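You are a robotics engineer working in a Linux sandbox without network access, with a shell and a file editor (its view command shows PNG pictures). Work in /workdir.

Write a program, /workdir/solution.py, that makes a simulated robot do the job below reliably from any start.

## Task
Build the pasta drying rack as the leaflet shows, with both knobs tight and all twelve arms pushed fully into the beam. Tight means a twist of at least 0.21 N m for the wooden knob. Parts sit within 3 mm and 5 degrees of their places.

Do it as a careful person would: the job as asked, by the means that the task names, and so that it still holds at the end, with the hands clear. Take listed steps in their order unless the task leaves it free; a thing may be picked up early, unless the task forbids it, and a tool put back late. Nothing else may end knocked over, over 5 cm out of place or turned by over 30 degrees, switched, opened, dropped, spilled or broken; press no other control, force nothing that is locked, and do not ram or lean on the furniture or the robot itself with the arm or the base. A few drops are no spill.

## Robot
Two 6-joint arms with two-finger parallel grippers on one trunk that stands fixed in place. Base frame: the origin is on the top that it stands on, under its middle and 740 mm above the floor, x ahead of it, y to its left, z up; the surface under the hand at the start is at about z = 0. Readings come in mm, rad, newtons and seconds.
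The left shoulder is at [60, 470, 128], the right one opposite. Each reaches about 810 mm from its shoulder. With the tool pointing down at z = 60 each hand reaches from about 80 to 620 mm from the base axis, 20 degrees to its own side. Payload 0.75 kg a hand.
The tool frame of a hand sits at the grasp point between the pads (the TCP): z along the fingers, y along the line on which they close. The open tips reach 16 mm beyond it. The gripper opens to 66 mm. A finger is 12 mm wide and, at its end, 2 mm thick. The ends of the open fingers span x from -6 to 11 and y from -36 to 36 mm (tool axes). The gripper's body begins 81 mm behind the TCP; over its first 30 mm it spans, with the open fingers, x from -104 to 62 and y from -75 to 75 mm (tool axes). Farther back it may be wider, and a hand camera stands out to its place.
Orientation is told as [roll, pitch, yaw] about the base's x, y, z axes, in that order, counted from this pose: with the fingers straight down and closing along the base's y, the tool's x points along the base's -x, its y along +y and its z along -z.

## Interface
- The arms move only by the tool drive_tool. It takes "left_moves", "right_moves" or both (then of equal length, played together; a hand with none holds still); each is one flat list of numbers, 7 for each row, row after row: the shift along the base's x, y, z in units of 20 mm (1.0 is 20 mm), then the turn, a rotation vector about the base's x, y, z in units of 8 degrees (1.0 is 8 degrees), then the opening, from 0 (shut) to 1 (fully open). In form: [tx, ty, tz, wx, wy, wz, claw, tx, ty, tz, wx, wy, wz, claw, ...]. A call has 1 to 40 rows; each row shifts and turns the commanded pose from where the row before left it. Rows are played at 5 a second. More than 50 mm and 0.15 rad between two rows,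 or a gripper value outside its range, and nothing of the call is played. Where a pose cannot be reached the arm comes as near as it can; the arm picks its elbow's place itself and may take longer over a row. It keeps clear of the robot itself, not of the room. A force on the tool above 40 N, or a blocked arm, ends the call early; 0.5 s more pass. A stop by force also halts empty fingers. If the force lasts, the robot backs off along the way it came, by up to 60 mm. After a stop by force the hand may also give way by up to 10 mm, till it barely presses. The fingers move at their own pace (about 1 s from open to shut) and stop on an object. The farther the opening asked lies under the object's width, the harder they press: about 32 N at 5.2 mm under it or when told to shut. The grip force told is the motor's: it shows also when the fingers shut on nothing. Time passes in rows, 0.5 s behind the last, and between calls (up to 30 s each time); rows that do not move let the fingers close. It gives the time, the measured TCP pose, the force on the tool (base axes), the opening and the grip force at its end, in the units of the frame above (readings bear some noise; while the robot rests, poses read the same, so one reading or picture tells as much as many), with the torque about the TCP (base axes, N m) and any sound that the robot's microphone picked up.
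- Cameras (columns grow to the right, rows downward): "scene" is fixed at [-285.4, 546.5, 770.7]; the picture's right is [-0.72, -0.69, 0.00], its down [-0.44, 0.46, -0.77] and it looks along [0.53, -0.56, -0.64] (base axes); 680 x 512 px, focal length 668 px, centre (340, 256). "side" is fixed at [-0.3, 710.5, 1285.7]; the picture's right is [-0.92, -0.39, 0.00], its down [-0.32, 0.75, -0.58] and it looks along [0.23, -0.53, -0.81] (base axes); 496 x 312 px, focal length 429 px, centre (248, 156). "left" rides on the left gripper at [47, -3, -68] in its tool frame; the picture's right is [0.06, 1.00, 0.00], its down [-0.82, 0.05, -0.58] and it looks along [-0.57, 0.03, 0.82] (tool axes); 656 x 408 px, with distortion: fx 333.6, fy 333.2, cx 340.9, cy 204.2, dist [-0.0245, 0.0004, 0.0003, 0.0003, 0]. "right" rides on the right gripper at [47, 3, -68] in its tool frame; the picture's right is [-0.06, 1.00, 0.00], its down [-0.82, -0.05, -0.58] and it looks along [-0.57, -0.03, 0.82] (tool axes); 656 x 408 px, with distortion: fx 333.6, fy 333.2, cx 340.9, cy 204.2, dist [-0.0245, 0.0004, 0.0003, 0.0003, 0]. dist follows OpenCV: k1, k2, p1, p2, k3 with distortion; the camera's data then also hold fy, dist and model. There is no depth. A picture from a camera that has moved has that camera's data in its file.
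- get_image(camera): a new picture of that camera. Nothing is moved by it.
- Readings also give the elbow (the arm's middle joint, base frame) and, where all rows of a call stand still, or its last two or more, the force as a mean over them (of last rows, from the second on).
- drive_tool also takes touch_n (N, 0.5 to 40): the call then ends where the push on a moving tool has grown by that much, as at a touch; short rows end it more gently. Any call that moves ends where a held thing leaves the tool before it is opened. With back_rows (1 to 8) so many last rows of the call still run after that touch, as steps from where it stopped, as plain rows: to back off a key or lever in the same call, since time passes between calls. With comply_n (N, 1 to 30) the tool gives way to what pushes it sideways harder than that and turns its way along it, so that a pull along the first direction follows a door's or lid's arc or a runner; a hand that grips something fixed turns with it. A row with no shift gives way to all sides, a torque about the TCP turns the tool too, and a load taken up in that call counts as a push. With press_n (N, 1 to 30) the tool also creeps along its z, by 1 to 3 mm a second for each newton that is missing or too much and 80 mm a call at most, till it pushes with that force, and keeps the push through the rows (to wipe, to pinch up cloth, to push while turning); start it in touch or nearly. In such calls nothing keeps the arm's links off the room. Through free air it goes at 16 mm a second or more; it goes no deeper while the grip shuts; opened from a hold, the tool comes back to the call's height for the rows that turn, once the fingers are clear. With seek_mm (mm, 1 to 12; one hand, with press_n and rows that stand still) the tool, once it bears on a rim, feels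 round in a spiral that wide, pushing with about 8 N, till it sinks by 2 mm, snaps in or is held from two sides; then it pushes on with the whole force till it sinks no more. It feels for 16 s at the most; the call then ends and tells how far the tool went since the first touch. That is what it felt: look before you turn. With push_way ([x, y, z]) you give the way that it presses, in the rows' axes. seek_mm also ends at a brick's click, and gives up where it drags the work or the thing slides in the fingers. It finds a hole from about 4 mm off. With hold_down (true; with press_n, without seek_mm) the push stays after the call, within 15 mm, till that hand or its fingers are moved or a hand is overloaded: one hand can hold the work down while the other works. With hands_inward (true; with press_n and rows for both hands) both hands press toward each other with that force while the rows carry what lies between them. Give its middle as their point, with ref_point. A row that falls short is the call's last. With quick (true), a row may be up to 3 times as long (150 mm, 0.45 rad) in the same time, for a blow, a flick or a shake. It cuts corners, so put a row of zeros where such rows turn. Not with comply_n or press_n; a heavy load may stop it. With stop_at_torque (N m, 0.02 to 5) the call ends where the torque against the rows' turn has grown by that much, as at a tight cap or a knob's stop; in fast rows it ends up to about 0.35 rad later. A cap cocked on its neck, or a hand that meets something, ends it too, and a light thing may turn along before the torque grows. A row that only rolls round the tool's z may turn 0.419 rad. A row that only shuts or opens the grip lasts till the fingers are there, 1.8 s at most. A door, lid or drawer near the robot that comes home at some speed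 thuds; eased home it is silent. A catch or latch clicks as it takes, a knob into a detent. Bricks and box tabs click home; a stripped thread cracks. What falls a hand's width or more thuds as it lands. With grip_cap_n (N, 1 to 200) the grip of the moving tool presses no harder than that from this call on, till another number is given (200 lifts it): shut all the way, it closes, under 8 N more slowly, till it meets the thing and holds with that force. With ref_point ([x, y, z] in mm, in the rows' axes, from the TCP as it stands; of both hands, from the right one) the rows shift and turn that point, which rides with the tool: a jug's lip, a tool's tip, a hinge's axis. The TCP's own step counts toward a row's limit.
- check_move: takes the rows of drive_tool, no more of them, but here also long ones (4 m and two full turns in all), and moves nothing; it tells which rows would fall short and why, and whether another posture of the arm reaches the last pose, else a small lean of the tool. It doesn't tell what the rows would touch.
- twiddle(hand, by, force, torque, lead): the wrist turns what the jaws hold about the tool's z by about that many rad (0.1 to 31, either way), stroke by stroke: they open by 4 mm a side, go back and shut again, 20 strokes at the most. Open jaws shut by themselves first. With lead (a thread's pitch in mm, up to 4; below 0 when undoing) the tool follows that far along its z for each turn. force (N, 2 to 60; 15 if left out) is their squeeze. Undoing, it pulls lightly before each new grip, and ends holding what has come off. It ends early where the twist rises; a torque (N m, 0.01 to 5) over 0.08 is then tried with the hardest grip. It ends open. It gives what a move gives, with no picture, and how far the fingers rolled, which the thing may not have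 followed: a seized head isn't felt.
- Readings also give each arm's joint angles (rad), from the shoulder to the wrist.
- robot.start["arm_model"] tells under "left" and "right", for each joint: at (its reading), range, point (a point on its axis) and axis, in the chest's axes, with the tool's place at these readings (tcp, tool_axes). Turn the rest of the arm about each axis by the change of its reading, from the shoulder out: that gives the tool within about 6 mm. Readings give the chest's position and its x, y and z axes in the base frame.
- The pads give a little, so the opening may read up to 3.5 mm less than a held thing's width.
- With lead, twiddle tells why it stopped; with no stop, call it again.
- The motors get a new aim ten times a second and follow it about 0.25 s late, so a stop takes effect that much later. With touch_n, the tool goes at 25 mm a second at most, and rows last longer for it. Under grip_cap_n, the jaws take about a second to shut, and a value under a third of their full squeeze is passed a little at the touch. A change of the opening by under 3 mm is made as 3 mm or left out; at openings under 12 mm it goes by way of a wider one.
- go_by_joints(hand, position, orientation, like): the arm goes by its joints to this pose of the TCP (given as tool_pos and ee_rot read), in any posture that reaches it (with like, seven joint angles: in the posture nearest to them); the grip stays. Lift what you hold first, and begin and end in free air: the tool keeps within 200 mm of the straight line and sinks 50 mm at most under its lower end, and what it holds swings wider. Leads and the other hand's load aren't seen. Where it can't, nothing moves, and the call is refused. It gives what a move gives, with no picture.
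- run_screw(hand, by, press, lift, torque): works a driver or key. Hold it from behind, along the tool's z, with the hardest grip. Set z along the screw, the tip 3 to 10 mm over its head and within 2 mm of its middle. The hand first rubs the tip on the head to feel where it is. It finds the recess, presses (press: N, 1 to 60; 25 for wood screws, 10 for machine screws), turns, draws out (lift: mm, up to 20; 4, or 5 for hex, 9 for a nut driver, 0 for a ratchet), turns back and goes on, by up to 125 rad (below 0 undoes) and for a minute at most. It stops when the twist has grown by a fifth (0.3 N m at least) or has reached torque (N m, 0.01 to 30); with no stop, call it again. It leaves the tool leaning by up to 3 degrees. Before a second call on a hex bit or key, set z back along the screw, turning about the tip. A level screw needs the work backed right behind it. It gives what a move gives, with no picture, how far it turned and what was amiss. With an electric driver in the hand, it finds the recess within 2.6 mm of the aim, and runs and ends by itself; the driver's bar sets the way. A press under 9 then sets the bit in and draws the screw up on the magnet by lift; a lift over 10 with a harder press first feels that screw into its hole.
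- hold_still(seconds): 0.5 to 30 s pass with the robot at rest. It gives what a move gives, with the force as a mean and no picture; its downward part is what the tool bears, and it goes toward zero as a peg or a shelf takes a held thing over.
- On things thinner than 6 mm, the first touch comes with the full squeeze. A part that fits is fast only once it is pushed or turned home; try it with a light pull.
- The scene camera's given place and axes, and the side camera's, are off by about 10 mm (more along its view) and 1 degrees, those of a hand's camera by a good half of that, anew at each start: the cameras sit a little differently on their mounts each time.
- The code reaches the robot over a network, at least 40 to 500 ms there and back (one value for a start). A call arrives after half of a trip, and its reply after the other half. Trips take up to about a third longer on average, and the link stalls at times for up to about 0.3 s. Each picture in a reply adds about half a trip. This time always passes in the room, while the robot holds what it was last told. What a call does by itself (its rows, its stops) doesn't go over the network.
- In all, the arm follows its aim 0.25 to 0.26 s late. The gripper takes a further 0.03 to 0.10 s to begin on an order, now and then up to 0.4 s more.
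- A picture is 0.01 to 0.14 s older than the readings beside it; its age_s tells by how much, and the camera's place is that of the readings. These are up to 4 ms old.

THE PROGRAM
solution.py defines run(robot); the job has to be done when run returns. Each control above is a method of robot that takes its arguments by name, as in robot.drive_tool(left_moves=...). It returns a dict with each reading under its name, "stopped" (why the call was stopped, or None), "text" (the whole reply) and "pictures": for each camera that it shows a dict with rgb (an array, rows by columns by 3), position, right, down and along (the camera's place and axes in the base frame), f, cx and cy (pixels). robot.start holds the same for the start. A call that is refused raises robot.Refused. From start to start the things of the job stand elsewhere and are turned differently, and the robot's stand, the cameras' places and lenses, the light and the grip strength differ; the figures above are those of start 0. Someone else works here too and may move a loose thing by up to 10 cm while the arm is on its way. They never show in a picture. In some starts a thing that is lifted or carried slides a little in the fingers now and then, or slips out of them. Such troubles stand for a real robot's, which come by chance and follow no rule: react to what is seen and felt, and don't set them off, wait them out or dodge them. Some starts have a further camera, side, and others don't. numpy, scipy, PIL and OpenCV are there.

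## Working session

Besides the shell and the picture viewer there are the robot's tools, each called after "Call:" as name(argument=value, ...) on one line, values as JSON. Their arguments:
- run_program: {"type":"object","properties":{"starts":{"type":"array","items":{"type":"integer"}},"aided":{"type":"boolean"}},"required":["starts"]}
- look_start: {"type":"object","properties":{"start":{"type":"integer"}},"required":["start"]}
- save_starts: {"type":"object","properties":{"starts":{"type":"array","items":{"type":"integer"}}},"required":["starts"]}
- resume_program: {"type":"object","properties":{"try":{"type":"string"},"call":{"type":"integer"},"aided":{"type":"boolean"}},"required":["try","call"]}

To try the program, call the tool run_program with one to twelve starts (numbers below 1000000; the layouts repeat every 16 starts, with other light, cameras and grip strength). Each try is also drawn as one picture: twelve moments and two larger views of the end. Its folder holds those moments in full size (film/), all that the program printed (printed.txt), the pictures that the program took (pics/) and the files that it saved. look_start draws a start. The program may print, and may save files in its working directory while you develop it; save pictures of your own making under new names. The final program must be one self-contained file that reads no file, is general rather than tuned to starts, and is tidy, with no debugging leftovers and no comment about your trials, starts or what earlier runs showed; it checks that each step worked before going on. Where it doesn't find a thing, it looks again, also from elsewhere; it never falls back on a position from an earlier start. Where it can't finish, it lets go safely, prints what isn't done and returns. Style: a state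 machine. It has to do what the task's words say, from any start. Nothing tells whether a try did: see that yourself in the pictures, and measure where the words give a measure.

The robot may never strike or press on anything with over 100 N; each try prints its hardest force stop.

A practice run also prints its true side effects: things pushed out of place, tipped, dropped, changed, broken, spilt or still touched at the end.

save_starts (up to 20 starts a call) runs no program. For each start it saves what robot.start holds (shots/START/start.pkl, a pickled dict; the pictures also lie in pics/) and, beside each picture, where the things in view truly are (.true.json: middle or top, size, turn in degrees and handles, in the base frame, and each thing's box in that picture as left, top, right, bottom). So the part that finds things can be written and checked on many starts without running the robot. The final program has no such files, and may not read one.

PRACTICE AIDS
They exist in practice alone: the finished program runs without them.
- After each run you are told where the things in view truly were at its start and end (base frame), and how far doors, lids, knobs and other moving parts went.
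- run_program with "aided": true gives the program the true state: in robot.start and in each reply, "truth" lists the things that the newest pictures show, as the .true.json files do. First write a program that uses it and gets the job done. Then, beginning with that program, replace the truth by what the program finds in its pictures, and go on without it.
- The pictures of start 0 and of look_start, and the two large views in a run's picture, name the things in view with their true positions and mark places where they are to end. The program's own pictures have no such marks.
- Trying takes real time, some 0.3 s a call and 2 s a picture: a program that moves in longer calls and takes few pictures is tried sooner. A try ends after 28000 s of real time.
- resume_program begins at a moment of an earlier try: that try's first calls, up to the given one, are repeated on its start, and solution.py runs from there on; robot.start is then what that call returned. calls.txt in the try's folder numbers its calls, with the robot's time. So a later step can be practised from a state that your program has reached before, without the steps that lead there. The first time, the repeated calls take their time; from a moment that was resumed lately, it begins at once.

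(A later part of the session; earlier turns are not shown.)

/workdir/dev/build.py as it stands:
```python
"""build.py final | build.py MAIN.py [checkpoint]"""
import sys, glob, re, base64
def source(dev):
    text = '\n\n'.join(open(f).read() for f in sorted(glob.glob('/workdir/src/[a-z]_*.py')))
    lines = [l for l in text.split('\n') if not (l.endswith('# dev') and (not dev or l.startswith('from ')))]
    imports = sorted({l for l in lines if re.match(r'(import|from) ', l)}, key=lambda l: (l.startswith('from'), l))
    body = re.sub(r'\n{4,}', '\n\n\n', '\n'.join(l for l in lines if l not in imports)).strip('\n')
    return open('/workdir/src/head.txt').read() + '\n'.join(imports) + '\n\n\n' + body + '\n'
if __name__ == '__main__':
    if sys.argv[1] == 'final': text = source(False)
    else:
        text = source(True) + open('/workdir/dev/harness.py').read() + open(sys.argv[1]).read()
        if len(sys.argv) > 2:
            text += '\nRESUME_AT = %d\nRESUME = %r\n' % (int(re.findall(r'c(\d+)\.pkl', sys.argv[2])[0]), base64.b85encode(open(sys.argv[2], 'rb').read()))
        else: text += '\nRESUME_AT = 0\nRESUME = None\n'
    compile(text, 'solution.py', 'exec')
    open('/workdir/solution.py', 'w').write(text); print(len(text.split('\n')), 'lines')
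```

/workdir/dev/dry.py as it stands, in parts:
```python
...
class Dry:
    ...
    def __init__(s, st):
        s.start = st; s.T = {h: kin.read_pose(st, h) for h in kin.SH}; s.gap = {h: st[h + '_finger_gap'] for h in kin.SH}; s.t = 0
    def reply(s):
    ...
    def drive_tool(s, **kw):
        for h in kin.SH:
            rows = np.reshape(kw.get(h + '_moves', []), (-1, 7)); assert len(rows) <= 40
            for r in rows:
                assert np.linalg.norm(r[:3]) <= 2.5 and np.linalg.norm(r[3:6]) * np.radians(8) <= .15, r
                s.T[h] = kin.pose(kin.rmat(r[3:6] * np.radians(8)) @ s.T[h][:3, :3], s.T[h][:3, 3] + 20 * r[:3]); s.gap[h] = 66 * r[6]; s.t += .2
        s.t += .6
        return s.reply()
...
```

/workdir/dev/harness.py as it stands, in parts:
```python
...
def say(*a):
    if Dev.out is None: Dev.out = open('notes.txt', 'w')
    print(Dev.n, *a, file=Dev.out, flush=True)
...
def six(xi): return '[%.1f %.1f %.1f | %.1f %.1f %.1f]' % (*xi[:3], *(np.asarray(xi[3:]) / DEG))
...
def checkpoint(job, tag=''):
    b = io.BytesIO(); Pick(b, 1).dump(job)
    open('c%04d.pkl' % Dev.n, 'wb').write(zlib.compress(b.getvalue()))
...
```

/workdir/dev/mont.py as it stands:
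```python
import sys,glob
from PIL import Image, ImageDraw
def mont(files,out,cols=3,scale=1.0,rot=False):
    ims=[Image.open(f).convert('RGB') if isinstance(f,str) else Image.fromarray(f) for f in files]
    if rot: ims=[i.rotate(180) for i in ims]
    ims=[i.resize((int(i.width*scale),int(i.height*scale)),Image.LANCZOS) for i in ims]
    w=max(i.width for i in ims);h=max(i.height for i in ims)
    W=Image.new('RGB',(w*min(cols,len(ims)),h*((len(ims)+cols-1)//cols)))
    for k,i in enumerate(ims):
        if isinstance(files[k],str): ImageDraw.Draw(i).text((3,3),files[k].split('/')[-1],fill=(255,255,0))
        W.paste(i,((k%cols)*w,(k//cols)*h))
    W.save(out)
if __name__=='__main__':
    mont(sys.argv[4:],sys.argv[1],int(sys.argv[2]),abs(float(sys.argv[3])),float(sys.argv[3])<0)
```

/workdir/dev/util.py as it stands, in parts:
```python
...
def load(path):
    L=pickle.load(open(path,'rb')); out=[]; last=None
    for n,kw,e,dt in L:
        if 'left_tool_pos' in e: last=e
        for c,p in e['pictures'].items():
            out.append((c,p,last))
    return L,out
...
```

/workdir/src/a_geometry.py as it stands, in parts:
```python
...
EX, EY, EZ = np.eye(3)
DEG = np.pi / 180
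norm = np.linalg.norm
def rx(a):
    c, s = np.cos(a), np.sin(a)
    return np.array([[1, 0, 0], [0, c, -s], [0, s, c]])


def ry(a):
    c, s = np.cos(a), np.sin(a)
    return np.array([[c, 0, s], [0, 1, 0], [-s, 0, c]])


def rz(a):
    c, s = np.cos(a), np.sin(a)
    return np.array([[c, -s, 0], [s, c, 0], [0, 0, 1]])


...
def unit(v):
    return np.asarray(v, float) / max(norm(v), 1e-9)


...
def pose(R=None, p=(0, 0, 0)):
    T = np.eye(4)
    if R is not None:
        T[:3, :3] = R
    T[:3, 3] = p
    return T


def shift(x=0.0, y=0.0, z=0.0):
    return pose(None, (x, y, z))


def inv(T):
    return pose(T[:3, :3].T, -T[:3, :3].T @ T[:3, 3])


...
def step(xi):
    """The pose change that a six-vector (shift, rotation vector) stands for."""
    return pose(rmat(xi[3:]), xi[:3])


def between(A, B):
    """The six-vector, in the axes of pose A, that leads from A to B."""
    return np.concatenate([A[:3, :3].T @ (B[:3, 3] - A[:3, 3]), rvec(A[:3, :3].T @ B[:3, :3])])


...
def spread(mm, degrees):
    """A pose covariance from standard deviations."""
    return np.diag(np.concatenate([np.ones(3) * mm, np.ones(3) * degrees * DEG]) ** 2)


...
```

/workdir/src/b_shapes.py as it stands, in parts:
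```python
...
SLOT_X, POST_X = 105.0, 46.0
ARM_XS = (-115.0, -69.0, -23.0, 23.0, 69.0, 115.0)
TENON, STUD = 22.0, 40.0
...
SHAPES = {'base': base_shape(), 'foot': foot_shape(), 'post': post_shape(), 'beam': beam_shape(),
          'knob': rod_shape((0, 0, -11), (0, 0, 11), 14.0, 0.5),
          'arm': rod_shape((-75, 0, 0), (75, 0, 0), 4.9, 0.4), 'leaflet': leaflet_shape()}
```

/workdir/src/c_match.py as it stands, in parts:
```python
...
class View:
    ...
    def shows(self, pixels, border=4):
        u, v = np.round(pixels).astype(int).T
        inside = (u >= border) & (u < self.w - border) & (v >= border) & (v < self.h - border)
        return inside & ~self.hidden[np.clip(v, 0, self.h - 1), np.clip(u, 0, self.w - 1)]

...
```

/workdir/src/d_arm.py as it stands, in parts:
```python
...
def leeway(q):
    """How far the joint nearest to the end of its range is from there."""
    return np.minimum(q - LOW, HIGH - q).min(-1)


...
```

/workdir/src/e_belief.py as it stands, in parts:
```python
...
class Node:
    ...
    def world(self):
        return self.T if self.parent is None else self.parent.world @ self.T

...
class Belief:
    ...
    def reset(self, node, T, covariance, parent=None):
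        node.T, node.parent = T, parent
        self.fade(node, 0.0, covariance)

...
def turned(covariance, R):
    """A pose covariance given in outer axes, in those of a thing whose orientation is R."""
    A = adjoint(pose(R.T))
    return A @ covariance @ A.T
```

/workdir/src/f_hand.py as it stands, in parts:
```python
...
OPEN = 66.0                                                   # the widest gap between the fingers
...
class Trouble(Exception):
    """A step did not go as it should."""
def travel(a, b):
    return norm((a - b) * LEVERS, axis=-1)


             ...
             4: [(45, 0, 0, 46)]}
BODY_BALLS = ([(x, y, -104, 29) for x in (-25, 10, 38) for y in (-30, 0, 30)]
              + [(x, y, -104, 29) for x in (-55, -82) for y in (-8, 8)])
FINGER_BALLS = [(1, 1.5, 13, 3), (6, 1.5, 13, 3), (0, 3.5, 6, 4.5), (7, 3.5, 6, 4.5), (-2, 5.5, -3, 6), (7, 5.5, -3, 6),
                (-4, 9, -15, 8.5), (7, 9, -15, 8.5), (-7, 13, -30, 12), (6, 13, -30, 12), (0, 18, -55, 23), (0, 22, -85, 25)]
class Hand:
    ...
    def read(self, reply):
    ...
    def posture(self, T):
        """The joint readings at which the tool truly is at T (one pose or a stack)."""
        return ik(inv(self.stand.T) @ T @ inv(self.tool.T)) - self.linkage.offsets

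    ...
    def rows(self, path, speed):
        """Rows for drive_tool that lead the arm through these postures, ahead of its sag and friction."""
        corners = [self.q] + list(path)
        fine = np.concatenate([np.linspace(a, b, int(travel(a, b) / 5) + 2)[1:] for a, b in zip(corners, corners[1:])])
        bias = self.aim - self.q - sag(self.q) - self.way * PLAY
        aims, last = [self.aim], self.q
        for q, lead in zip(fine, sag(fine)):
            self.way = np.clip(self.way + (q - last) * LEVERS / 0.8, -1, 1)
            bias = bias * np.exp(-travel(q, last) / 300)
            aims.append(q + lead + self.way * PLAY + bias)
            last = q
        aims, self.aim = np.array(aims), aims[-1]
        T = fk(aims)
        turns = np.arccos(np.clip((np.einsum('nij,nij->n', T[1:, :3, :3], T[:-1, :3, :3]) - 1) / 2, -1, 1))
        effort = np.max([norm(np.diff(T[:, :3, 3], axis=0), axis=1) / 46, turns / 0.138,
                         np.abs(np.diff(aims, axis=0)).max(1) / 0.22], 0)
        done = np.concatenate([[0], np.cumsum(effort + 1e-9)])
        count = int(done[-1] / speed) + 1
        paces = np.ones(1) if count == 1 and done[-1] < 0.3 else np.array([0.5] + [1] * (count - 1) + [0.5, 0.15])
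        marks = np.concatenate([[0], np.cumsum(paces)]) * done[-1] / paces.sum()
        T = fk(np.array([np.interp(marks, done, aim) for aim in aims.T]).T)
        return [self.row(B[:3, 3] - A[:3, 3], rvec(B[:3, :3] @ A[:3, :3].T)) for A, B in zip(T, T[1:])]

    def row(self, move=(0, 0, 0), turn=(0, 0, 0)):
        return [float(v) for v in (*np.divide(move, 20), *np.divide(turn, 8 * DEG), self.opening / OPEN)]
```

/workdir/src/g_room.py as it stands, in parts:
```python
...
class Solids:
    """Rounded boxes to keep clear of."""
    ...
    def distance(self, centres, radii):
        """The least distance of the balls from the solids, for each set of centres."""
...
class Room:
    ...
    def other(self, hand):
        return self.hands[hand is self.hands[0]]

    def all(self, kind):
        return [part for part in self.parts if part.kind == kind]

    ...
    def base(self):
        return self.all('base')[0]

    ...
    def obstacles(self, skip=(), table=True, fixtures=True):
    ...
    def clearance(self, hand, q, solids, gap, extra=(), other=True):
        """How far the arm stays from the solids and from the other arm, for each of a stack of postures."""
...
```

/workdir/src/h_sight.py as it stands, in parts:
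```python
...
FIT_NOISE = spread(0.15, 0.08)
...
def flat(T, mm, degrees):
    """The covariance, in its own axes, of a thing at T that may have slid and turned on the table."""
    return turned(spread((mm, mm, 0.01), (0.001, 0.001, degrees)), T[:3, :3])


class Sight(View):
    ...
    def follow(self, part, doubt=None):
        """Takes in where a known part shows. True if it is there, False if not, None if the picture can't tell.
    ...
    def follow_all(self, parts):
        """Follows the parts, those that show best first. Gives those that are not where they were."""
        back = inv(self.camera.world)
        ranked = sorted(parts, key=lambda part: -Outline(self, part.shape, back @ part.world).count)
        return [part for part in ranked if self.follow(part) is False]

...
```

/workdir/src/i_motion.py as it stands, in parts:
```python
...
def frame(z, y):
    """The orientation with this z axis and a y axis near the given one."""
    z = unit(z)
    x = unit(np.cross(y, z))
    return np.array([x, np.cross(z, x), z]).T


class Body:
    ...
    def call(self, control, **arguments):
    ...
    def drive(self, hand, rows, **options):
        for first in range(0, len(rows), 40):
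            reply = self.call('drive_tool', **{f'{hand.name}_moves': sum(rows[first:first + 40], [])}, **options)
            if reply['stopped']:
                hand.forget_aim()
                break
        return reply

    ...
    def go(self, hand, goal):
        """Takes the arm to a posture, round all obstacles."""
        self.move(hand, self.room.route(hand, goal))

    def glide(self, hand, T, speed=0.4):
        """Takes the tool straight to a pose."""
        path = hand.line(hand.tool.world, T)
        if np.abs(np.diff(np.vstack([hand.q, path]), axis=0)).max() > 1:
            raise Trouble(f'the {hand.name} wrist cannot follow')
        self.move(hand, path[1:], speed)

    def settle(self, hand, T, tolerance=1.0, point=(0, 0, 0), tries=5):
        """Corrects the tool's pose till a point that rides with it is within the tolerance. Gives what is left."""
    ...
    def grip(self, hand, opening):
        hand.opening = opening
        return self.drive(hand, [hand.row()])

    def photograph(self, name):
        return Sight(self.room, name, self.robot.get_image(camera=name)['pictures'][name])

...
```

```bash
cd /workdir; for s in 14 5; do grep -E "state|walls|NO|vantage" runs/006_start$s/notes.txt | cut -c1-100 | tail -14; grep -E "^[0-9]+ (base|beam|post|foot|knob)" runs/006_start$s/notes.txt | cut -c1-50; done; python3 dev/mont.py tmp/m.png 2 0.8 $(ls runs/006_start14/v*.jpg | tail -5) runs/006_start14/v0008_right.jpg
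```

```text
8 state right [ 0.71  0.04 -0.28 -0.35 -1.55 -3.62] [1, 1, 2, 2, 4, 2]
10 state right [ 0.8  -0.03 -0.22 -0.33 -1.49 -3.54] [1, 1, 2, 2, 5, 2]
13 state left [ 0.68 -0.11  0.04 -0.7  -0.16 -1.34] [1, 1, 2, 2, 5, 2]
15 state left [ 0.84 -0.16 -0.02 -0.52  0.18 -1.26] [1, 1, 2, 2, 5, 2]
17 state left [ 0.78 -0.13 -0.15 -0.5   0.22 -1.39] [1, 1, 2, 2, 9, 2]
19 state left [ 0.68 -0.04 -0.19 -0.54  0.19 -1.52] [1, 1, 2, 2, 11, 2]
21 state left [ 0.72  0.1  -0.22 -0.58  0.17 -1.46] [1, 1, 2, 2, 11, 2]
21 walls 748.7779300229118 -618.0 [546.78 -84.55   0.  ]
25 state right [ 0.69 -0.2   0.01 -0.42 -1.67 -3.47] [1, 1, 2, 2, 11, 2]
27   follow right post 13 n211 s0.97 NO  [0.0 -0.9 -0.5 | -1.0 -0.5 0.2] chi 36
27 state right [ 0.69 -0.2   0.03 -0.44 -1.66 -3.46] [1, 1, 2, 2, 11, 2]
29 state right [ 0.61 -0.17  0.09 -0.44 -1.71 -3.49] [1, 1, 2, 2, 11, 2]
32 state left [ 0.65  0.09 -0.21 -0.59  0.17 -1.46] [1, 1, 2, 2, 11, 2]
34 state left [ 0.52  0.04 -0.58 -0.51  0.32 -1.62] [1, 1, 2, 2, 12, 2]
23 base [ 319.33 -104.82   15.11] 10.5925476028016
23 beam [300.73 153.74  13.07] 0.8933197545852799
23 post [360.28  -3.71  14.98] -0.1267198289914804
23 post [ 374.62 -255.3    14.97] 0.46246827235891
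23 foot [283.43  64.42  14.98] 175.27554748313764
23 foot [ 336.28 -334.65   14.96] -1.9263981576658
23 knob [ 443.41 -205.76   10.99] 4.63454068976740
23 knob [ 508.53 -364.16   10.98] -1.2582903394487
6 state right [-0.24  0.13 -0.12 -2.6  -0.3   2.89] [1, 0, 2, 2, 0, 0]
8 state right [-0.16 -0.1  -0.25 -2.37 -0.27  3.03] [1, 0, 2, 2, 5, 1]
10 state right [-0.1  -0.14 -0.05 -2.46 -0.36  3.13] [1, 0, 2, 2, 6, 1]
13 state left [-0.14 -0.22 -0.37 -1.02  0.24 -1.52] [1, 0, 2, 2, 6, 1]
15 state left [ 0.42  0.03  0.05 -2.2   0.22 -0.46] [1, 1, 2, 2, 8, 1]
17 state left [ 0.04  0.16 -0.26 -2.19  0.06 -0.98] [1, 1, 2, 2, 11, 1]
19 state left [ 0.05  0.18 -0.3  -2.1   0.06 -0.91] [1, 1, 2, 2, 11, 1]
21 state left [ 0.04  0.14 -0.26 -2.06  0.02 -0.89] [1, 1, 2, 2, 11, 1]
21 walls 751.3451078456819 -676.0 [ 545.35 -150.93    0.  ]
25 state right [ 0.42 -0.04 -0.06 -2.66 -0.34  3.28] [1, 1, 2, 2, 11, 1]
27 state right [ 0.47  0.08 -0.01 -2.66 -0.4   3.43] [1, 1, 2, 2, 12, 1]
29 state right [ 0.45  0.02  0.08 -2.67 -0.46  3.41] [1, 1, 2, 2, 12, 1]
32 state left [-0.    0.13 -0.5  -2.07  0.24 -1.01] [1, 1, 2, 2, 12, 1]
34 state left [-0.01  0.15 -0.77 -1.96  0.41 -1.06] [1, 1, 2, 2, 12, 1]
23 base [ 252.4  -185.18   15.08] 176.498390574495
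23 post [ 305.22 -308.96   14.98] 4.51097312599279
23 foot [ 294.73 -378.19   14.97] 172.445669605014
23 foot [136.53 -59.11  15.  ] 1.537260934983853
23 post [357.88 -68.59  14.97] -5.435689010599004
23 knob [ 529.09 -409.88   10.99] 5.74352839590238
23 beam [373.15  85.43  13.11] 173.29887288680976
```

View /workdir/tmp/m.png

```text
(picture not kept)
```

```bash
cd /workdir; grep -E "^8 " runs/006_start14/notes.txt | grep cand | cut -c1-120; grep -E "^10 " runs/006_start5/notes.txt | grep "cand.*knob" | cut -c1-120
python3 - <<'E'
p='src/f_hand.py'; s=open(p).read()
a=s.index("BODY_BALLS ="); b=s.index("FINGER_BALLS")
s=s[:a]+"""BODY_BALLS = [(0, -35, -98, 33), (0, 0, -110, 40), (0, 35, -98, 33), (53, 0, -76, 16), (32, 0, -88, 14),
              (-50, 0, -122, 24), (-82, 0, -110, 35)]
"""+s[b:]
open(p,'w').write(s)
E
cat > src/j_plan.py <<'E'
from i_motion import *  # dev


# ---------------------------------------------------------------- choosing grasps and places

WIDTHS = {'foot': 30, 'post': 30, 'beam': 40, 'knob': 28, 'arm': 10}
SYMMETRIES = {'foot': [pose(rz(k * np.pi)) for k in range(2)],
              'post': [pose(rx(k * np.pi / 2)) for k in range(4)],
              'beam': [pose(rz(k * np.pi) @ rx(j * np.pi)) for k in range(2) for j in range(2)],
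              'knob': [pose(rz(k * np.pi / 4)) for k in range(8)],
              'arm': [pose(rz(k * np.pi) @ rx(j * np.pi / 12)) for k in range(2) for j in range(24)]}
STANDOFF = 70.0   # mm from which a hand looks at what it is about to take


class Seat:
    """A part's place in the rack: pose T in the axes of its holder, entered along `way` for `depth` mm."""

    def __init__(self, name, kind, holder, T, way, depth):
        self.name, self.kind, self.holder, self.T, self.way, self.depth = name, kind, holder, T, way, depth
        self.part = None


def seats():
    """The rack's seats in the order of the leaflet."""
    out = [Seat('foot', 'foot', 'base', pose(rz(np.pi / 2), (x, 0, 0)), -EZ, 15) for x in (SLOT_X, -SLOT_X)]
    out += [Seat('post', 'post', 'base', pose(ry(-np.pi / 2), (x, 0, 115)), -EZ, TENON) for x in (POST_X, -POST_X)]
    out += [Seat('beam', 'beam', 'base', shift(z=228), -EZ, STUD)]
    out += [Seat('knob', 'knob', 'beam', shift(x, 0, 24), -EZ, STUD - 26) for x in (POST_X, -POST_X)]
    out += [Seat('arm', 'arm', 'beam', pose(rz(side * np.pi / 2), (x, side * 80, 0)), -side * EY, 15)
            for side in (1, -1) for x in ARM_XS]
    return out


class Plan:
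    """Which hand takes which part, with its tool where in the part's axes, and where the part is to go."""

    def __init__(self, hand, part, grasp, goal, cost):
        self.hand, self.part, self.grasp, self.goal, self.cost = hand, part, grasp, goal, cost


def grasp_at(point, axis, closing, lean, pad):
    """The tool pose that has the spot `pad` mm along its fingers at the point, and leans along the axis."""
    down = np.cross(axis, closing)
    down = -down * np.sign(down[2])
    return pose(frame(np.cos(lean * DEG) * down + np.sin(lean * DEG) * axis, closing), point) @ shift(-3, 0, -pad)


def grasps(kind, T):
    """The ways to take a part that lies at T: tool poses in the part's axes, and what speaks against each."""
    axis, centre, out = T[:3, 0], T[:3, 3], []
    if kind == 'knob':
        for turn in np.arange(12) * np.pi / 6:
            axis, closing = rz(turn)[:, :2].T
            out += [(grasp_at(centre + EZ, axis, closing, lean, 10) @ shift(3), abs(lean) / 30) for lean in (0, -25, 25, -45, 45)]
    elif kind == 'arm':
        for tip in (axis, -axis):
            closing = unit(np.cross(EZ, tip))
            out += [(grasp_at(centre + 20 * tip, tip, closing, lean, 9), abs(lean - 35) / 30) for lean in (20, 28, 35)]
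    else:
        closing = min(T[:3, 1], T[:3, 2], key=lambda v: abs(v[2]))
        point, pad = {'foot': (centre + 9 * EZ, 12), 'post': (centre, 8), 'beam': (centre, 9)}[kind]
        out += [(grasp_at(point, axis, side * closing, lean, pad), (lean / 40) ** 2)
                for side in (1, -1) for lean in range(-50, 51, 10)]
    return inv(T) @ np.array([tool for tool, _ in out]), np.array([cost for _, cost in out])


class Planner:
    """Weighs what the hands can reach. An arm that is idle is taken to make way."""

    def __init__(self, room):
        self.room = room

    def strain(self, hand, tools, aways, solids, gap):
        """The cost of working at each tool pose and of coming from the pose beside it; infinite where that can't be."""
        q, away = hand.posture(tools), hand.posture(aways)
        free = np.minimum(leeway(q), leeway(away))
        cost = np.where((free > 0) & (np.abs(q - away).max(1) < 0.9), 0.04 / (np.abs(free) + 0.05), np.inf)
        able = np.isfinite(cost)
        if able.any():
            room = np.minimum(self.room.clearance(hand, q[able], solids, gap, other=False),
                              self.room.clearance(hand, away[able], solids, gap, other=False) - 4)
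            centres, radii = hand.balls(q[able], gap)
            room[(centres[..., 2] - radii).min(1) < 0] = -1
            cost[able] += np.where(room > 0, 6 / (np.abs(room) + 3), np.inf)
        return cost

    def taking(self, hand, part, T, choices):
        """The cost of each grasp of a part at T."""
        solids = self.room.obstacles([part], table=False)
        return self.strain(hand, T @ choices, T @ choices @ shift(z=-STANDOFF), solids, WIDTHS[part.kind] + 18)

    def fitting(self, hand, part, seat, choices):
        """For each grasp, the cost of bringing the part to the seat, and which way round it then sits."""
        holder, turns = self.room.all(seat.holder)[0].world, np.array(SYMMETRIES[part.kind])
        tools = ((holder @ seat.T @ turns)[None] @ choices[:, None]).reshape(-1, 4, 4)
        aways = shift(*(holder[:3, :3] @ seat.way * -(seat.depth + 35))) @ tools
        down = -tools[:, 2, 2]
        if part.kind == 'post':
            cost = np.where(down > -0.05, 3 * np.abs(down - 0.45) + 0.8 * (tools[:, 2, 0] < 0), np.inf)
        elif part.kind == 'knob':
            cost = np.where(down > 0.995, 0.0, np.inf)
        elif part.kind == 'arm':
            forward = tools[:, :3, 2] @ (holder[:3, :3] @ seat.way)
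            cost = np.where((forward > 0) & (down > 0.45), 2 * tools[:, 2, 1] ** 2, np.inf)
        else:
            cost = np.where(down > 0.5, 0.0, np.inf)
        able = np.isfinite(cost)
        if able.any():
            solids = self.room.obstacles([part, self.room.all(seat.holder)[0]], table=False)
            cost[able] += self.strain(hand, tools[able], aways[able], solids, WIDTHS[part.kind] + 8)
        cost = cost.reshape(len(choices), -1)
        return cost.min(1), seat.T @ turns[cost.argmin(1)]

    def direct(self, part, T, seat):
        """The best plan that takes a part from T to its seat with one hand, if there is any."""
        choices, own = grasps(part.kind, T)
        best = Plan(None, part, None, None, np.inf)
        for hand in self.room.hands:
            cost = own + self.taking(hand, part, T, choices)
            able = np.nonzero(np.isfinite(cost))[0]
            if len(able):
                more, goals = self.fitting(hand, part, seat, choices[able])
                k = np.argmin(cost[able] + more)
                if cost[able[k]] + more[k] < best.cost:
                    best = Plan(hand, part, choices[able[k]], goals[k], cost[able[k]] + more[k])
        return best

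    def spots(self, part, keep_free):
        """Poses at which a part could be laid down, the roomiest and handiest first."""
        T, solids = part.world, self.room.obstacles([part], table=False)
        for shape, where in keep_free:
            solids.part(shape, where)
        grid = np.mgrid[60:500:20, -440:240:20, 0:360:360 if part.kind == 'knob' else 30].reshape(3, -1).T
        spots = np.array([pose(rz(turn * DEG) @ T[:3, :3], (x, y, T[2, 3])) for x, y, turn in grid])
        balls = part.shape.balls()
        centres = balls[:, :3] @ np.swapaxes(spots[:, :3, :3], 1, 2) + spots[:, None, :3, 3]
        room = np.minimum(solids.distance(centres, balls[:, 3]), centres[..., 0].min(1) - 10)
        cost = 30 / np.maximum(room, 1) + norm(grid[:, :2] - (220, -60), axis=1) / 300
        order = np.argsort(cost)
        return spots[order][room[order] > 14]

    def aside(self, part, seat, keep_free):
        """The best plan that lays a part down out of the way, from where it can be brought to the seat."""
        choices, own = grasps(part.kind, part.world)
        spots, plans = self.spots(part, keep_free), [Plan(None, part, None, None, np.inf)]
        for hand in self.room.hands:
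            cost = own + self.taking(hand, part, part.world, choices)
            able = np.argsort(cost)[:min(8, np.isfinite(cost).sum())]
            reached = spots[(leeway(hand.posture(spots[:, None] @ choices[able])) > 0.03).any(1)] if len(able) else []
            for rank in np.unique(np.geomspace(1, len(reached), 40).astype(int)) - 1 if len(reached) else ():
                both = cost[able] + self.taking(hand, part, reached[rank], choices[able])
                if np.isfinite(both.min()):
                    total = both.min() + self.direct(part, reached[rank], seat).cost + 0.05 * np.log(1 + rank)
                    plans.append(Plan(hand, part, choices[able[both.argmin()]], reached[rank], total))
        return min(plans, key=lambda plan: plan.cost)
E
cat > src/k_skills.py <<'E'
from j_plan import *  # dev


# ---------------------------------------------------------------- taking, laying down and fitting parts

class Skills(Body):
    """What the hands can do with a part."""

    def rest(self, hand):
        """Takes an arm out of the other's way."""
        goal = np.array([0.25 if hand.side > 0 else 0.1, -0.45, 1.75, 0, 1.6, 0])
        if travel(hand.q, goal) > 80:
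            self.go(hand, goal)

    def look(self, hand, doubted=None):
        """Takes in all that the hand's camera shows. Gives whether the doubted part, which may have moved, is there."""
        sight = self.photograph(hand.name)
        found = None
        if hand.load is not None:
            found = sight.follow(hand.load, (hand.load, turned(spread((5, 0.2, 3), (0.3, 5, 0.3)), hand.load.T[:3, :3])))
        sight.follow_all([part for part in self.room.parts if part not in (doubted, hand.load)
                          and norm(part.place - hand.camera.place) < 330])
        if doubted is not None:
            root = self.room.base if doubted.seat else doubted
            found = sight.follow(doubted, (root, flat(root.world, 5, 3)))
        return found

    def take(self, plan):
        hand, part, width = plan.hand, plan.part, WIDTHS[plan.part.kind]
        hand.opening = OPEN
        self.go(hand, hand.posture(part.world @ plan.grasp @ shift(z=-STANDOFF)))
        if not self.look(hand, part):
            raise Trouble(f'the {part.kind} is not where it was')
        hand.opening = width + 18
        near = plan.grasp @ shift(z=-30)
        self.glide(hand, part.world @ near)
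        self.settle(hand, part.world @ near, 3.0)
        if not self.look(hand, part):
            raise Trouble(f'the {part.kind} is not where it was')
        self.glide(hand, part.world @ plan.grasp @ shift(z=-2), 0.25)
        self.settle(hand, part.world @ plan.grasp, 1.5)
        self.grip(hand, 0)
        if not width - 5 < hand.gap < width + 3:
            raise Trouble(f'the fingers did not close on the {part.kind}')
        off = between(plan.grasp, inv(part.world) @ hand.tool.world) * [1, 0, 1, 0, 1, 0]
        T = inv(plan.grasp @ step(off))
        self.belief.reset(part, T, turned(spread((1, 0.3, 1), (0.5, 1, 0.5)), T[:3, :3]), hand.tool)
        hand.load = part
        self.glide(hand, shift(z=60) @ hand.tool.world)

    def lay_down(self, hand, spot):
        part = hand.load
        self.go(hand, hand.posture(shift(z=55) @ spot @ inv(part.T)))
        self.look(hand)
        self.glide(hand, shift(z=10) @ spot @ inv(part.T))
        self.settle(hand, shift(z=1) @ spot @ inv(part.T), 2.0, tries=3)
        self.grip(hand, WIDTHS[part.kind] + 18)
        off = between(shift(*spot[:3, 3]), part.world @ pose(spot[:3, :3].T)) * [1, 1, 0, 0, 0, 1]
        T = shift(*spot[:3, 3]) @ step(off) @ pose(spot[:3, :3])
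        self.belief.reset(part, T, flat(T, 2, 1.5) + FIT_NOISE)
        hand.load = None
        self.glide(hand, hand.tool.world @ shift(z=-STANDOFF))
        self.look(hand, part)
E
cat > dev/e5.py <<'E'
def fit(b, plan, seat, press=10, seek=4, off=(0, 0, 0)):
    hand, part = plan.hand, plan.part; holder = b.room.all(seat.holder)[0]
    def at(d): return shift(*off) @ holder.world @ shift(*(-seat.way * d)) @ plan.goal @ inv(part.T)
    def where(tag):
        xi = between(holder.world @ plan.goal, part.world); R = plan.goal[:3, :3]; say('WHERE', tag, six(np.r_[R @ xi[:3], R @ xi[3:]]))
    b.go(hand, hand.posture(at(seat.depth + 35))); b.look(hand, holder); where('hover')
    b.glide(hand, at(seat.depth + 20)); b.settle(hand, at(seat.depth + 18), 1.5); b.look(hand, holder); where('near')
    b.glide(hand, at(seat.depth + 6), .2); where('glide')
    b.settle(hand, at(seat.depth + 3), 1.0); b.look(hand, holder); where('entry')
    way = (holder.world[:3, :3] @ seat.way).tolist()
    b.drive(hand, [hand.row()] * 10, press_n=press, push_way=way, **({'seek_mm': seek} if seek else {})); where('pressed')
    b.call('hold_still', seconds=1); b.look(hand, holder); where('after')
    b.grip(hand, WIDTHS[part.kind] + 14); where('open')
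    b.belief.reset(part, inv(holder.world) @ part.world, spread(4, 1.5), holder); hand.load = None; part.seat = seat; seat.part = part
    b.look(hand); where('released')
    b.glide(hand, hand.tool.world @ shift(z=-60)); b.look(hand); where('left')
def main(robot, b):
    b.__class__ = Skills; room = b.room; L, R = room.hands; P = Planner(room); S = seats()
    free = [(SHAPES['foot'], room.base.world @ s.T) for s in S[:2]]
    for i, seat in enumerate(S[:2]):
        for part in room.parts:
            so = Solids(); so.part(*free[i]); bl = part.balls(part.world)
            if part.kind != 'base' and not part.seat and so.distance(bl[:, :3], bl[:, 3]) < 3:
                pl = P.aside(part, [s for s in S if s.kind == part.kind][0], free); say('ASIDE', part.kind, pl.hand.name, pl.goal[:3, 3], pl.cost)
                b.rest(room.other(pl.hand)); b.take(pl); b.lay_down(pl.hand, pl.goal)
        pl = min((P.direct(p, p.world, seat) for p in room.all('foot') if not p.seat), key=lambda p: p.cost); say('PLAN', pl.hand.name, pl.cost)
        b.rest(room.other(pl.hand)); b.take(pl); b.S = S; b.pl = pl; checkpoint(b)
        fit(b, pl, seat, seek=(0, 4)[i]); checkpoint(b)
E
ls runs/006_start14/*.pkl; python3 dev/build.py dev/e5.py runs/006_start14/c0023.pkl; cd dev; sed -i "s/s.gap\[h\] = 66 \* r\[6\]/s.gap[h] = 66 * r[6] if r[6] else (s.gap[h] - 19 if s.was.get(h) else s.gap[h]); s.was[h] = r[6]/; s/s.start = st;/s.start = st; s.was = {};/" dry.py; python3 dry.py 14 006_start14; grep -E "ASIDE|PLAN" ../tmp/dry/notes.txt
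```

```text
8   candidate right arm [ 426. -635.   19.] s0.89 fill 1.00 spill 0.61 share 0.73 
8   candidate right arm [ 340. -515.   19.] s1.00 fill 1.00 spill 0.15 share 1.00 FOUND
8   candidate right arm [ 468. -492.   19.] s0.76 fill 0.70 spill 0.00 share 0.92 
8   candidate right arm [ 421. -527.   19.] s1.00 fill 1.00 spill 0.05 share 1.00 FOUND
8   candidate right arm [ 381. -523.   19.] s1.00 fill 1.00 spill 0.27 share 1.00 
8   candidate right knob [ 514. -358.   11.] s0.98 fill 1.00 spill 0.00 share 1.00 FOUND
10   candidate right knob [ 498. -509.   11.] s0.87 fill 1.00 spill 0.24 share 0.70 
runs/006_start14/c0023.pkl
runs/006_start14/log.pkl
1608 lines
calls 131 real 3 s, cpu 4 s
23 ASIDE post right [120.   -60.    14.98] 2.015164867583323
50 PLAN right 0.4239588742368986
90 PLAN left 0.7012563680443786
```

Call:
resume_program(try="006_start14", call=23, aided=true)

```text
start 14: the program ran to its end; ended at 162 s after 64 calls; force stops 0; side effects: none; picture: runs/007_start14/film.png
truly, at the start (base frame, mm): rack base middle [316.0, -107.0, 15.0], turned 100.0 degrees; cross foot middle [282.0, 63.0, 15.0], turned -5.0 degrees; rack post middle [367.0, -6.0, 15.0], turned -91.0 degrees; cross foot middle [331.0, -337.0, 15.0], turned -3.0 degrees; rack post middle [379.0, -258.0, 15.0], turned -90.0 degrees; rack beam middle [301.0, 151.0, 13.0], turned 90.0 degrees; drying arm middle [262.0, 286.0, 19.0], turned -92.0 degrees; drying arm middle [302.0, 284.0, 19.0], turned -92.0 degrees; drying arm middle [342.0, 283.0, 19.0], turned -92.0 degrees; drying arm middle [382.0, 281.0, 19.0], turned -92.0 degrees; drying arm middle [422.0, 279.0, 19.0], turned -92.0 degrees; drying arm middle [462.0, 278.0, 19.0], turned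 -92.0 degrees; drying arm middle [253.0, -504.0, 19.0], turned -100.0 degrees; drying arm middle [292.0, -511.0, 19.0], turned -100.0 degrees; drying arm middle [332.0, -518.0, 19.0], turned -100.0 degrees; drying arm middle [371.0, -524.0, 19.0], turned -100.0 degrees
truly, at the end (base frame, mm): rack base middle [318.0, -104.0, 15.0], turned 99.0 degrees; cross foot middle [216.0, -126.0, 25.0], turned -81.0 degrees; rack post middle [117.0, -69.0, 15.0], turned 179.0 degrees; cross foot middle [421.0, -83.0, 30.0], turned -82.0 degrees; rack post middle [379.0, -258.0, 15.0], turned -90.0 degrees; rack beam middle [301.0, 151.0, 13.0], turned 90.0 degrees; drying arm middle [262.0, 286.0, 19.0], turned -92.0 degrees; drying arm middle [302.0, 284.0, 19.0], turned -92.0 degrees; drying arm middle [342.0, 283.0, 19.0], turned -92.0 degrees; drying arm middle [382.0, 281.0, 19.0], turned -92.0 degrees; drying arm middle [422.0, 279.0, 19.0], turned -92.0 degrees; drying arm middle [462.0, 278.0, 19.0], turned -92.0 degrees; drying arm middle [253.0, -504.0, 19.0], turned -100.0 degrees; drying arm middle [292.0, -511.0, 19.0], turned -100.0 degrees; drying arm middle [332.0, -518.0, 19.0], turned -100.0 degrees; drying arm middle [371.0, -524.0, 19.0], turned -100.0 degrees
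calls 87 real 127 s, cpu 10 s
```

```bash
cd /workdir; grep -vE "follow.* ok  |picture" runs/007_start14/notes.txt | sed -e 's/drive_tool //; s/_moves//' | cut -c1-420 | awk '$1>=42'
```

```text
42 {'right': 5} t86.5 p[334.7, -339.5, 65.3] F[1.5, 0.5, 4.7] M[-0.11, 0.27, 0.0] gap47.9 right joints allow a turn about the tool's z of: [2.443, -3.491]
42   settle right [-1.0 0.4 -0.1 | -0.0 -0.2 0.0]
44 {'right': 5} t88.6 p[333.9, -340.1, 36.4] F[1.4, -0.4, 4.8] M[-0.24, 0.25, 0.07] gap47.9 right joints allow a turn about the tool's z of: [2.443, -3.491]
44   settle right [0.1 0.8 -1.2 | 0.1 -0.3 -0.3]
45 {'right': 1} t89.9 p[333.8, -340.0, 36.3] F[-0.7, -0.7, 7.3] M[-0.07, 0.24, 0.06] gap29.2 right joints allow a turn about the tool's z of: [2.443, -3.491]
46 {'right': 6} t91.8 p[334.7, -338.8, 96.9] F[2.5, 0.3, -6.8] M[0.19, -0.23, -0.04] gap29.2 right joints allow a turn about the tool's z of: [2.443, -3.491]
47 {'right': 12} t95.0 p[421.7, -95.7, 87.9] F[-10.3, -11.7, -2.5] M[0.29, -0.14, 0.0] gap29.2 right joints allow a turn about the tool's z of: [0.698, -5.236]
48 WHERE hover [0.3 -1.0 51.8 | 0.4 -0.1 -0.2]
49 {'right': 4} t97.0 p[421.9, -95.3, 70.6] F[0.8, 0.5, 3.6] M[-0.16, 0.25, -0.02] gap29.2 right joints allow a turn about the tool's z of: [0.698, -5.236]
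49   settle right [-0.6 0.8 -1.6 | -0.4 0.0 0.3]
50 {'right': 1} t97.8 p[420.5, -93.1, 70.1] F[-10.7, -12.1, -3.2] M[0.31, -0.13, -0.01] gap29.2 right joints allow a turn about the tool's z of: [0.698, -5.236]
50   settle right [1.0 -1.6 -1.1 | 0.0 0.2 -0.1]
51 {'right': 1} t98.7 p[420.8, -93.7, 68.8] F[-5.0, -4.8, -0.2] M[0.25, -0.18, -0.05] gap29.2 right joints allow a turn about the tool's z of: [0.698, -5.236]
51   settle right [0.8 -0.9 0.2 | 0.2 0.1 -0.2]
52 WHERE near [-0.3 0.7 32.7 | -0.2 -0.1 0.1]
53 {'right': 4} t100.8 p[420.9, -95.6, 55.9] F[0.2, 0.8, 3.9] M[-0.28, 0.15, 0.01] gap29.2 right joints allow a turn about the tool's z of: [0.698, -5.236]
53 WHERE glide [-0.7 -1.0 19.9 | 0.0 0.3 -0.2]
53   settle right [0.4 1.1 -1.9 | 0.1 -0.3 0.2]
54 {'right': 1} t101.6 p[421.6, -95.1, 52.8] F[-3.0, -1.8, 2.6] M[-0.16, 0.29, -0.01] gap29.2 right joints allow a turn about the tool's z of: [0.698, -5.236]
54   settle right [-0.2 0.7 1.3 | 0.2 -0.3 0.1]
55 {'right': 1} t102.5 p[421.7, -95.0, 50.6] F[13.1, 12.1, -2.3] M[-0.15, 0.32, -0.03] gap29.2 right joints allow a turn about the tool's z of: [0.698, -5.236]
55   settle right [-0.3 0.7 3.5 | 0.1 -0.0 -0.1]
56 {'right': 1} t103.3 p[421.8, -94.9, 53.5] F[5.7, 5.2, -5.8] M[-0.12, -0.05, 0.06] gap29.2 right joints allow a turn about the tool's z of: [0.698, -5.236]
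56   settle right [-0.3 0.5 0.5 | 0.2 -0.0 -0.1]
57 WHERE entry [0.3 -0.5 17.6 | -0.2 0.0 -0.1]
58 {'right': 10, 'press_n': 10, 'push_way': [0.0, -0.0, -1.0]} t106.6 p[422.2, -90.4, 49.7] F[2.9, 3.7, 12.7] M[-0.37, 0.32, -0.06] gap29.2 right joints allow a turn about the tool's z of: [0.698, -5.236]
58 WHERE pressed [1.9 4.4 14.3 | 1.2 -1.6 -0.2]
59 hold_still {'seconds': 1} t108.2 
60   follow right foot 15 n85 s1.00 ok WIDER [0.9 -0.1 0.3 | -0.2 -1.3 -0.2] chi 1
60   follow right base 10 n127 s0.98 ok WIDER [1.6 0.6 0.6 | 0.2 0.3 0.4] chi 5
60 WHERE after [0.3 2.2 14.4 | -0.2 -1.6 -0.9]
61 {'right': 1} t109.8 p[422.3, -90.7, 46.1] F[-3.8, -3.0, 4.5] M[-0.11, 0.19, -0.02] gap43.9 right joints allow a turn about the tool's z of: [0.698, -5.236]
61 WHERE open [0.3 1.9 10.5 | -0.4 -1.4 -0.6]
62 WHERE released [-0.0 2.6 14.6 | -1.1 -2.4 -1.3]
63 {'right': 6} t112.2 p[417.7, -95.4, 84.7] F[3.7, 3.2, -5.6] M[0.18, -0.24, 0.01] gap44.2 right joints allow a turn about the tool's z of: [0.698, -5.236]
64 WHERE left [0.0 3.8 14.6 | -1.4 -2.7 -1.3]
64 PLAN left 0.7018067947972169
65 {'right': 14} t116.3 p[316.4, -444.4, 284.2] F[7.4, 1.7, 3.6] M[-0.01, -0.32, -0.03] gap44.2 right joints allow a turn about the tool's z of: [2.967, -2.967]
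66 {'left': 15} t120.0 p[256.1, 61.8, 102.0] F[-2.3, 8.0, 1.4] M[0.26, 0.15, 0.11] gap66.0 left joints allow a turn about the tool's z of: [4.363, -1.745]
67   follow left foot 14 n96 s0.94 ok WIDER [1.1 -0.2 0.7 | -0.0 -0.0 0.2] chi 7
68 {'left': 5} t122.1 p[268.9, 66.5, 61.1] F[-0.7, -0.6, 4.2] M[0.24, 0.12, 0.16] gap47.9 left joints allow a turn about the tool's z of: [4.363, -1.745]
68   settle left [0.4 -2.5 1.5 | 0.2 -0.2 0.1]
70 {'left': 5} t124.3 p[279.2, 62.8, 37.3] F[-3.2, 9.2, 2.0] M[0.25, 0.14, 0.11] gap47.9 left joints allow a turn about the tool's z of: [4.363, -1.745]
70   settle left [0.5 0.8 -2.5 | -0.2 -0.0 0.2]
71 {'left': 1} t125.2 p[279.8, 64.3, 34.3] F[0.8, -1.7, 3.3] M[0.24, 0.12, 0.13] gap47.9 left joints allow a turn about the tool's z of: [4.363, -1.571]
71   settle left [0.1 -0.7 0.4 | 0.0 0.3 -0.3]
72 {'left': 1} t126.4 p[279.9, 64.4, 34.0] F[-0.5, -0.3, 5.1] M[-0.05, 0.18, 0.04] gap29.2 left joints allow a turn about the tool's z of: [4.363, -1.571]
73 {'left': 7} t128.5 p[279.1, 64.0, 90.8] F[0.9, -2.1, -7.6] M[-0.26, -0.11, -0.16] gap29.2 left joints allow a turn about the tool's z of: [4.189, -1.745]
74 {'left': 12} t131.7 p[215.1, -123.5, 84.7] F[-3.6, 11.9, -0.1] M[0.2, -0.03, 0.01] gap29.2 left joints allow a turn about the tool's z of: [2.793, -3.142]
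75 WHERE hover [0.0 0.1 53.3 | -0.4 -0.4 -0.3]
76 {'left': 4} t133.7 p[215.0, -123.8, 65.3] F[-0.8, 4.4, 2.6] M[0.05, 0.02, -0.07] gap29.2 left joints allow a turn about the tool's z of: [2.793, -3.142]
76   settle left [0.2 0.3 -0.7 | 0.2 0.2 -0.1]
77 WHERE near [-0.1 -0.8 32.9 | -0.1 -0.4 0.0]
78 {'left': 4} t135.8 p[214.7, -121.9, 52.9] F[-1.2, 4.6, 3.1] M[0.24, -0.04, -0.02] gap29.2 left joints allow a turn about the tool's z of: [2.793, -3.142]
78 WHERE glide [0.0 1.2 20.5 | 0.5 -0.2 0.1]
78   settle left [0.2 -1.0 -2.5 | -0.5 0.1 -0.1]
79 {'left': 1} t136.7 p[214.7, -123.2, 49.5] F[1.6, -3.8, 2.7] M[0.29, 0.01, -0.01] gap29.2 left joints allow a turn about the tool's z of: [2.793, -3.142]
79   settle left [0.3 0.2 0.8 | 0.1 -0.1 0.0]
80   follow left post 12 n53 s0.96 NO  [-0.4 0.4 -0.0 | -0.6 0.1 -0.1] chi 32
80   follow left base 10 n108 s0.89 ok WIDER [-0.1 -0.0 1.1 | 0.2 -0.4 -0.6] chi 12
80 WHERE entry [-0.1 -1.4 16.8 | -0.1 0.2 0.6]
81 {'left': 10, 'press_n': 10, 'push_way': [0.0, 0.0, -1.0], 'seek_mm': 4} t155.2 p[215.9, -124.7, 45.2] F[-5.7, 12.1, 8.7] M[-0.21, -0.2, 0.19] gap28.9 left joints allow a turn about the tool's z of: [2.793, -3.142] / the left tool went since the first touch: [0.3, 0.4, -0.1]
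81 WHERE pressed [0.7 -4.1 12.5 | -2.1 0.7 -0.3]
82 hold_still {'seconds': 1} t156.8 
83   follow left foot 14 n73 s0.94 ok WIDER [-0.6 -0.0 -0.2 | -0.1 -5.3 0.4] chi 3
83   follow left base 10 n94 s0.94 ok WIDER [0.2 1.5 0.7 | 0.1 -0.4 -0.1] chi 12
83 WHERE after [0.4 -6.3 12.7 | 3.4 0.7 0.3]
84 {'left': 1} t159.3 p[213.7, -125.5, 45.4] F[-0.6, 1.5, 0.0] M[-0.07, 0.07, 0.05] gap43.9 left joints allow a turn about the tool's z of: [2.793, -3.142]
84 WHERE open [-1.9 -6.8 12.9 | 3.4 0.5 0.0]
85   follow left post 13 n83 s0.98 NO  [0.0 -0.1 -0.4 | -0.4 0.1 0.3] chi 39
85 WHERE released [0.3 -6.6 9.4 | 7.2 -0.4 0.4]
86 {'left': 6} t161.7 p[219.3, -95.1, 81.0] F[5.2, -19.0, -1.2] M[0.18, 0.07, 0.01] gap43.9 left joints allow a turn about the tool's z of: [2.793, -3.142]
87   follow left post 12 n64 s0.95 NO  [1.7 -0.0 0.2 | -0.3 -0.1 0.0] chi 33
87 WHERE left [0.3 -5.0 9.8 | 7.1 -0.3 0.4]
```

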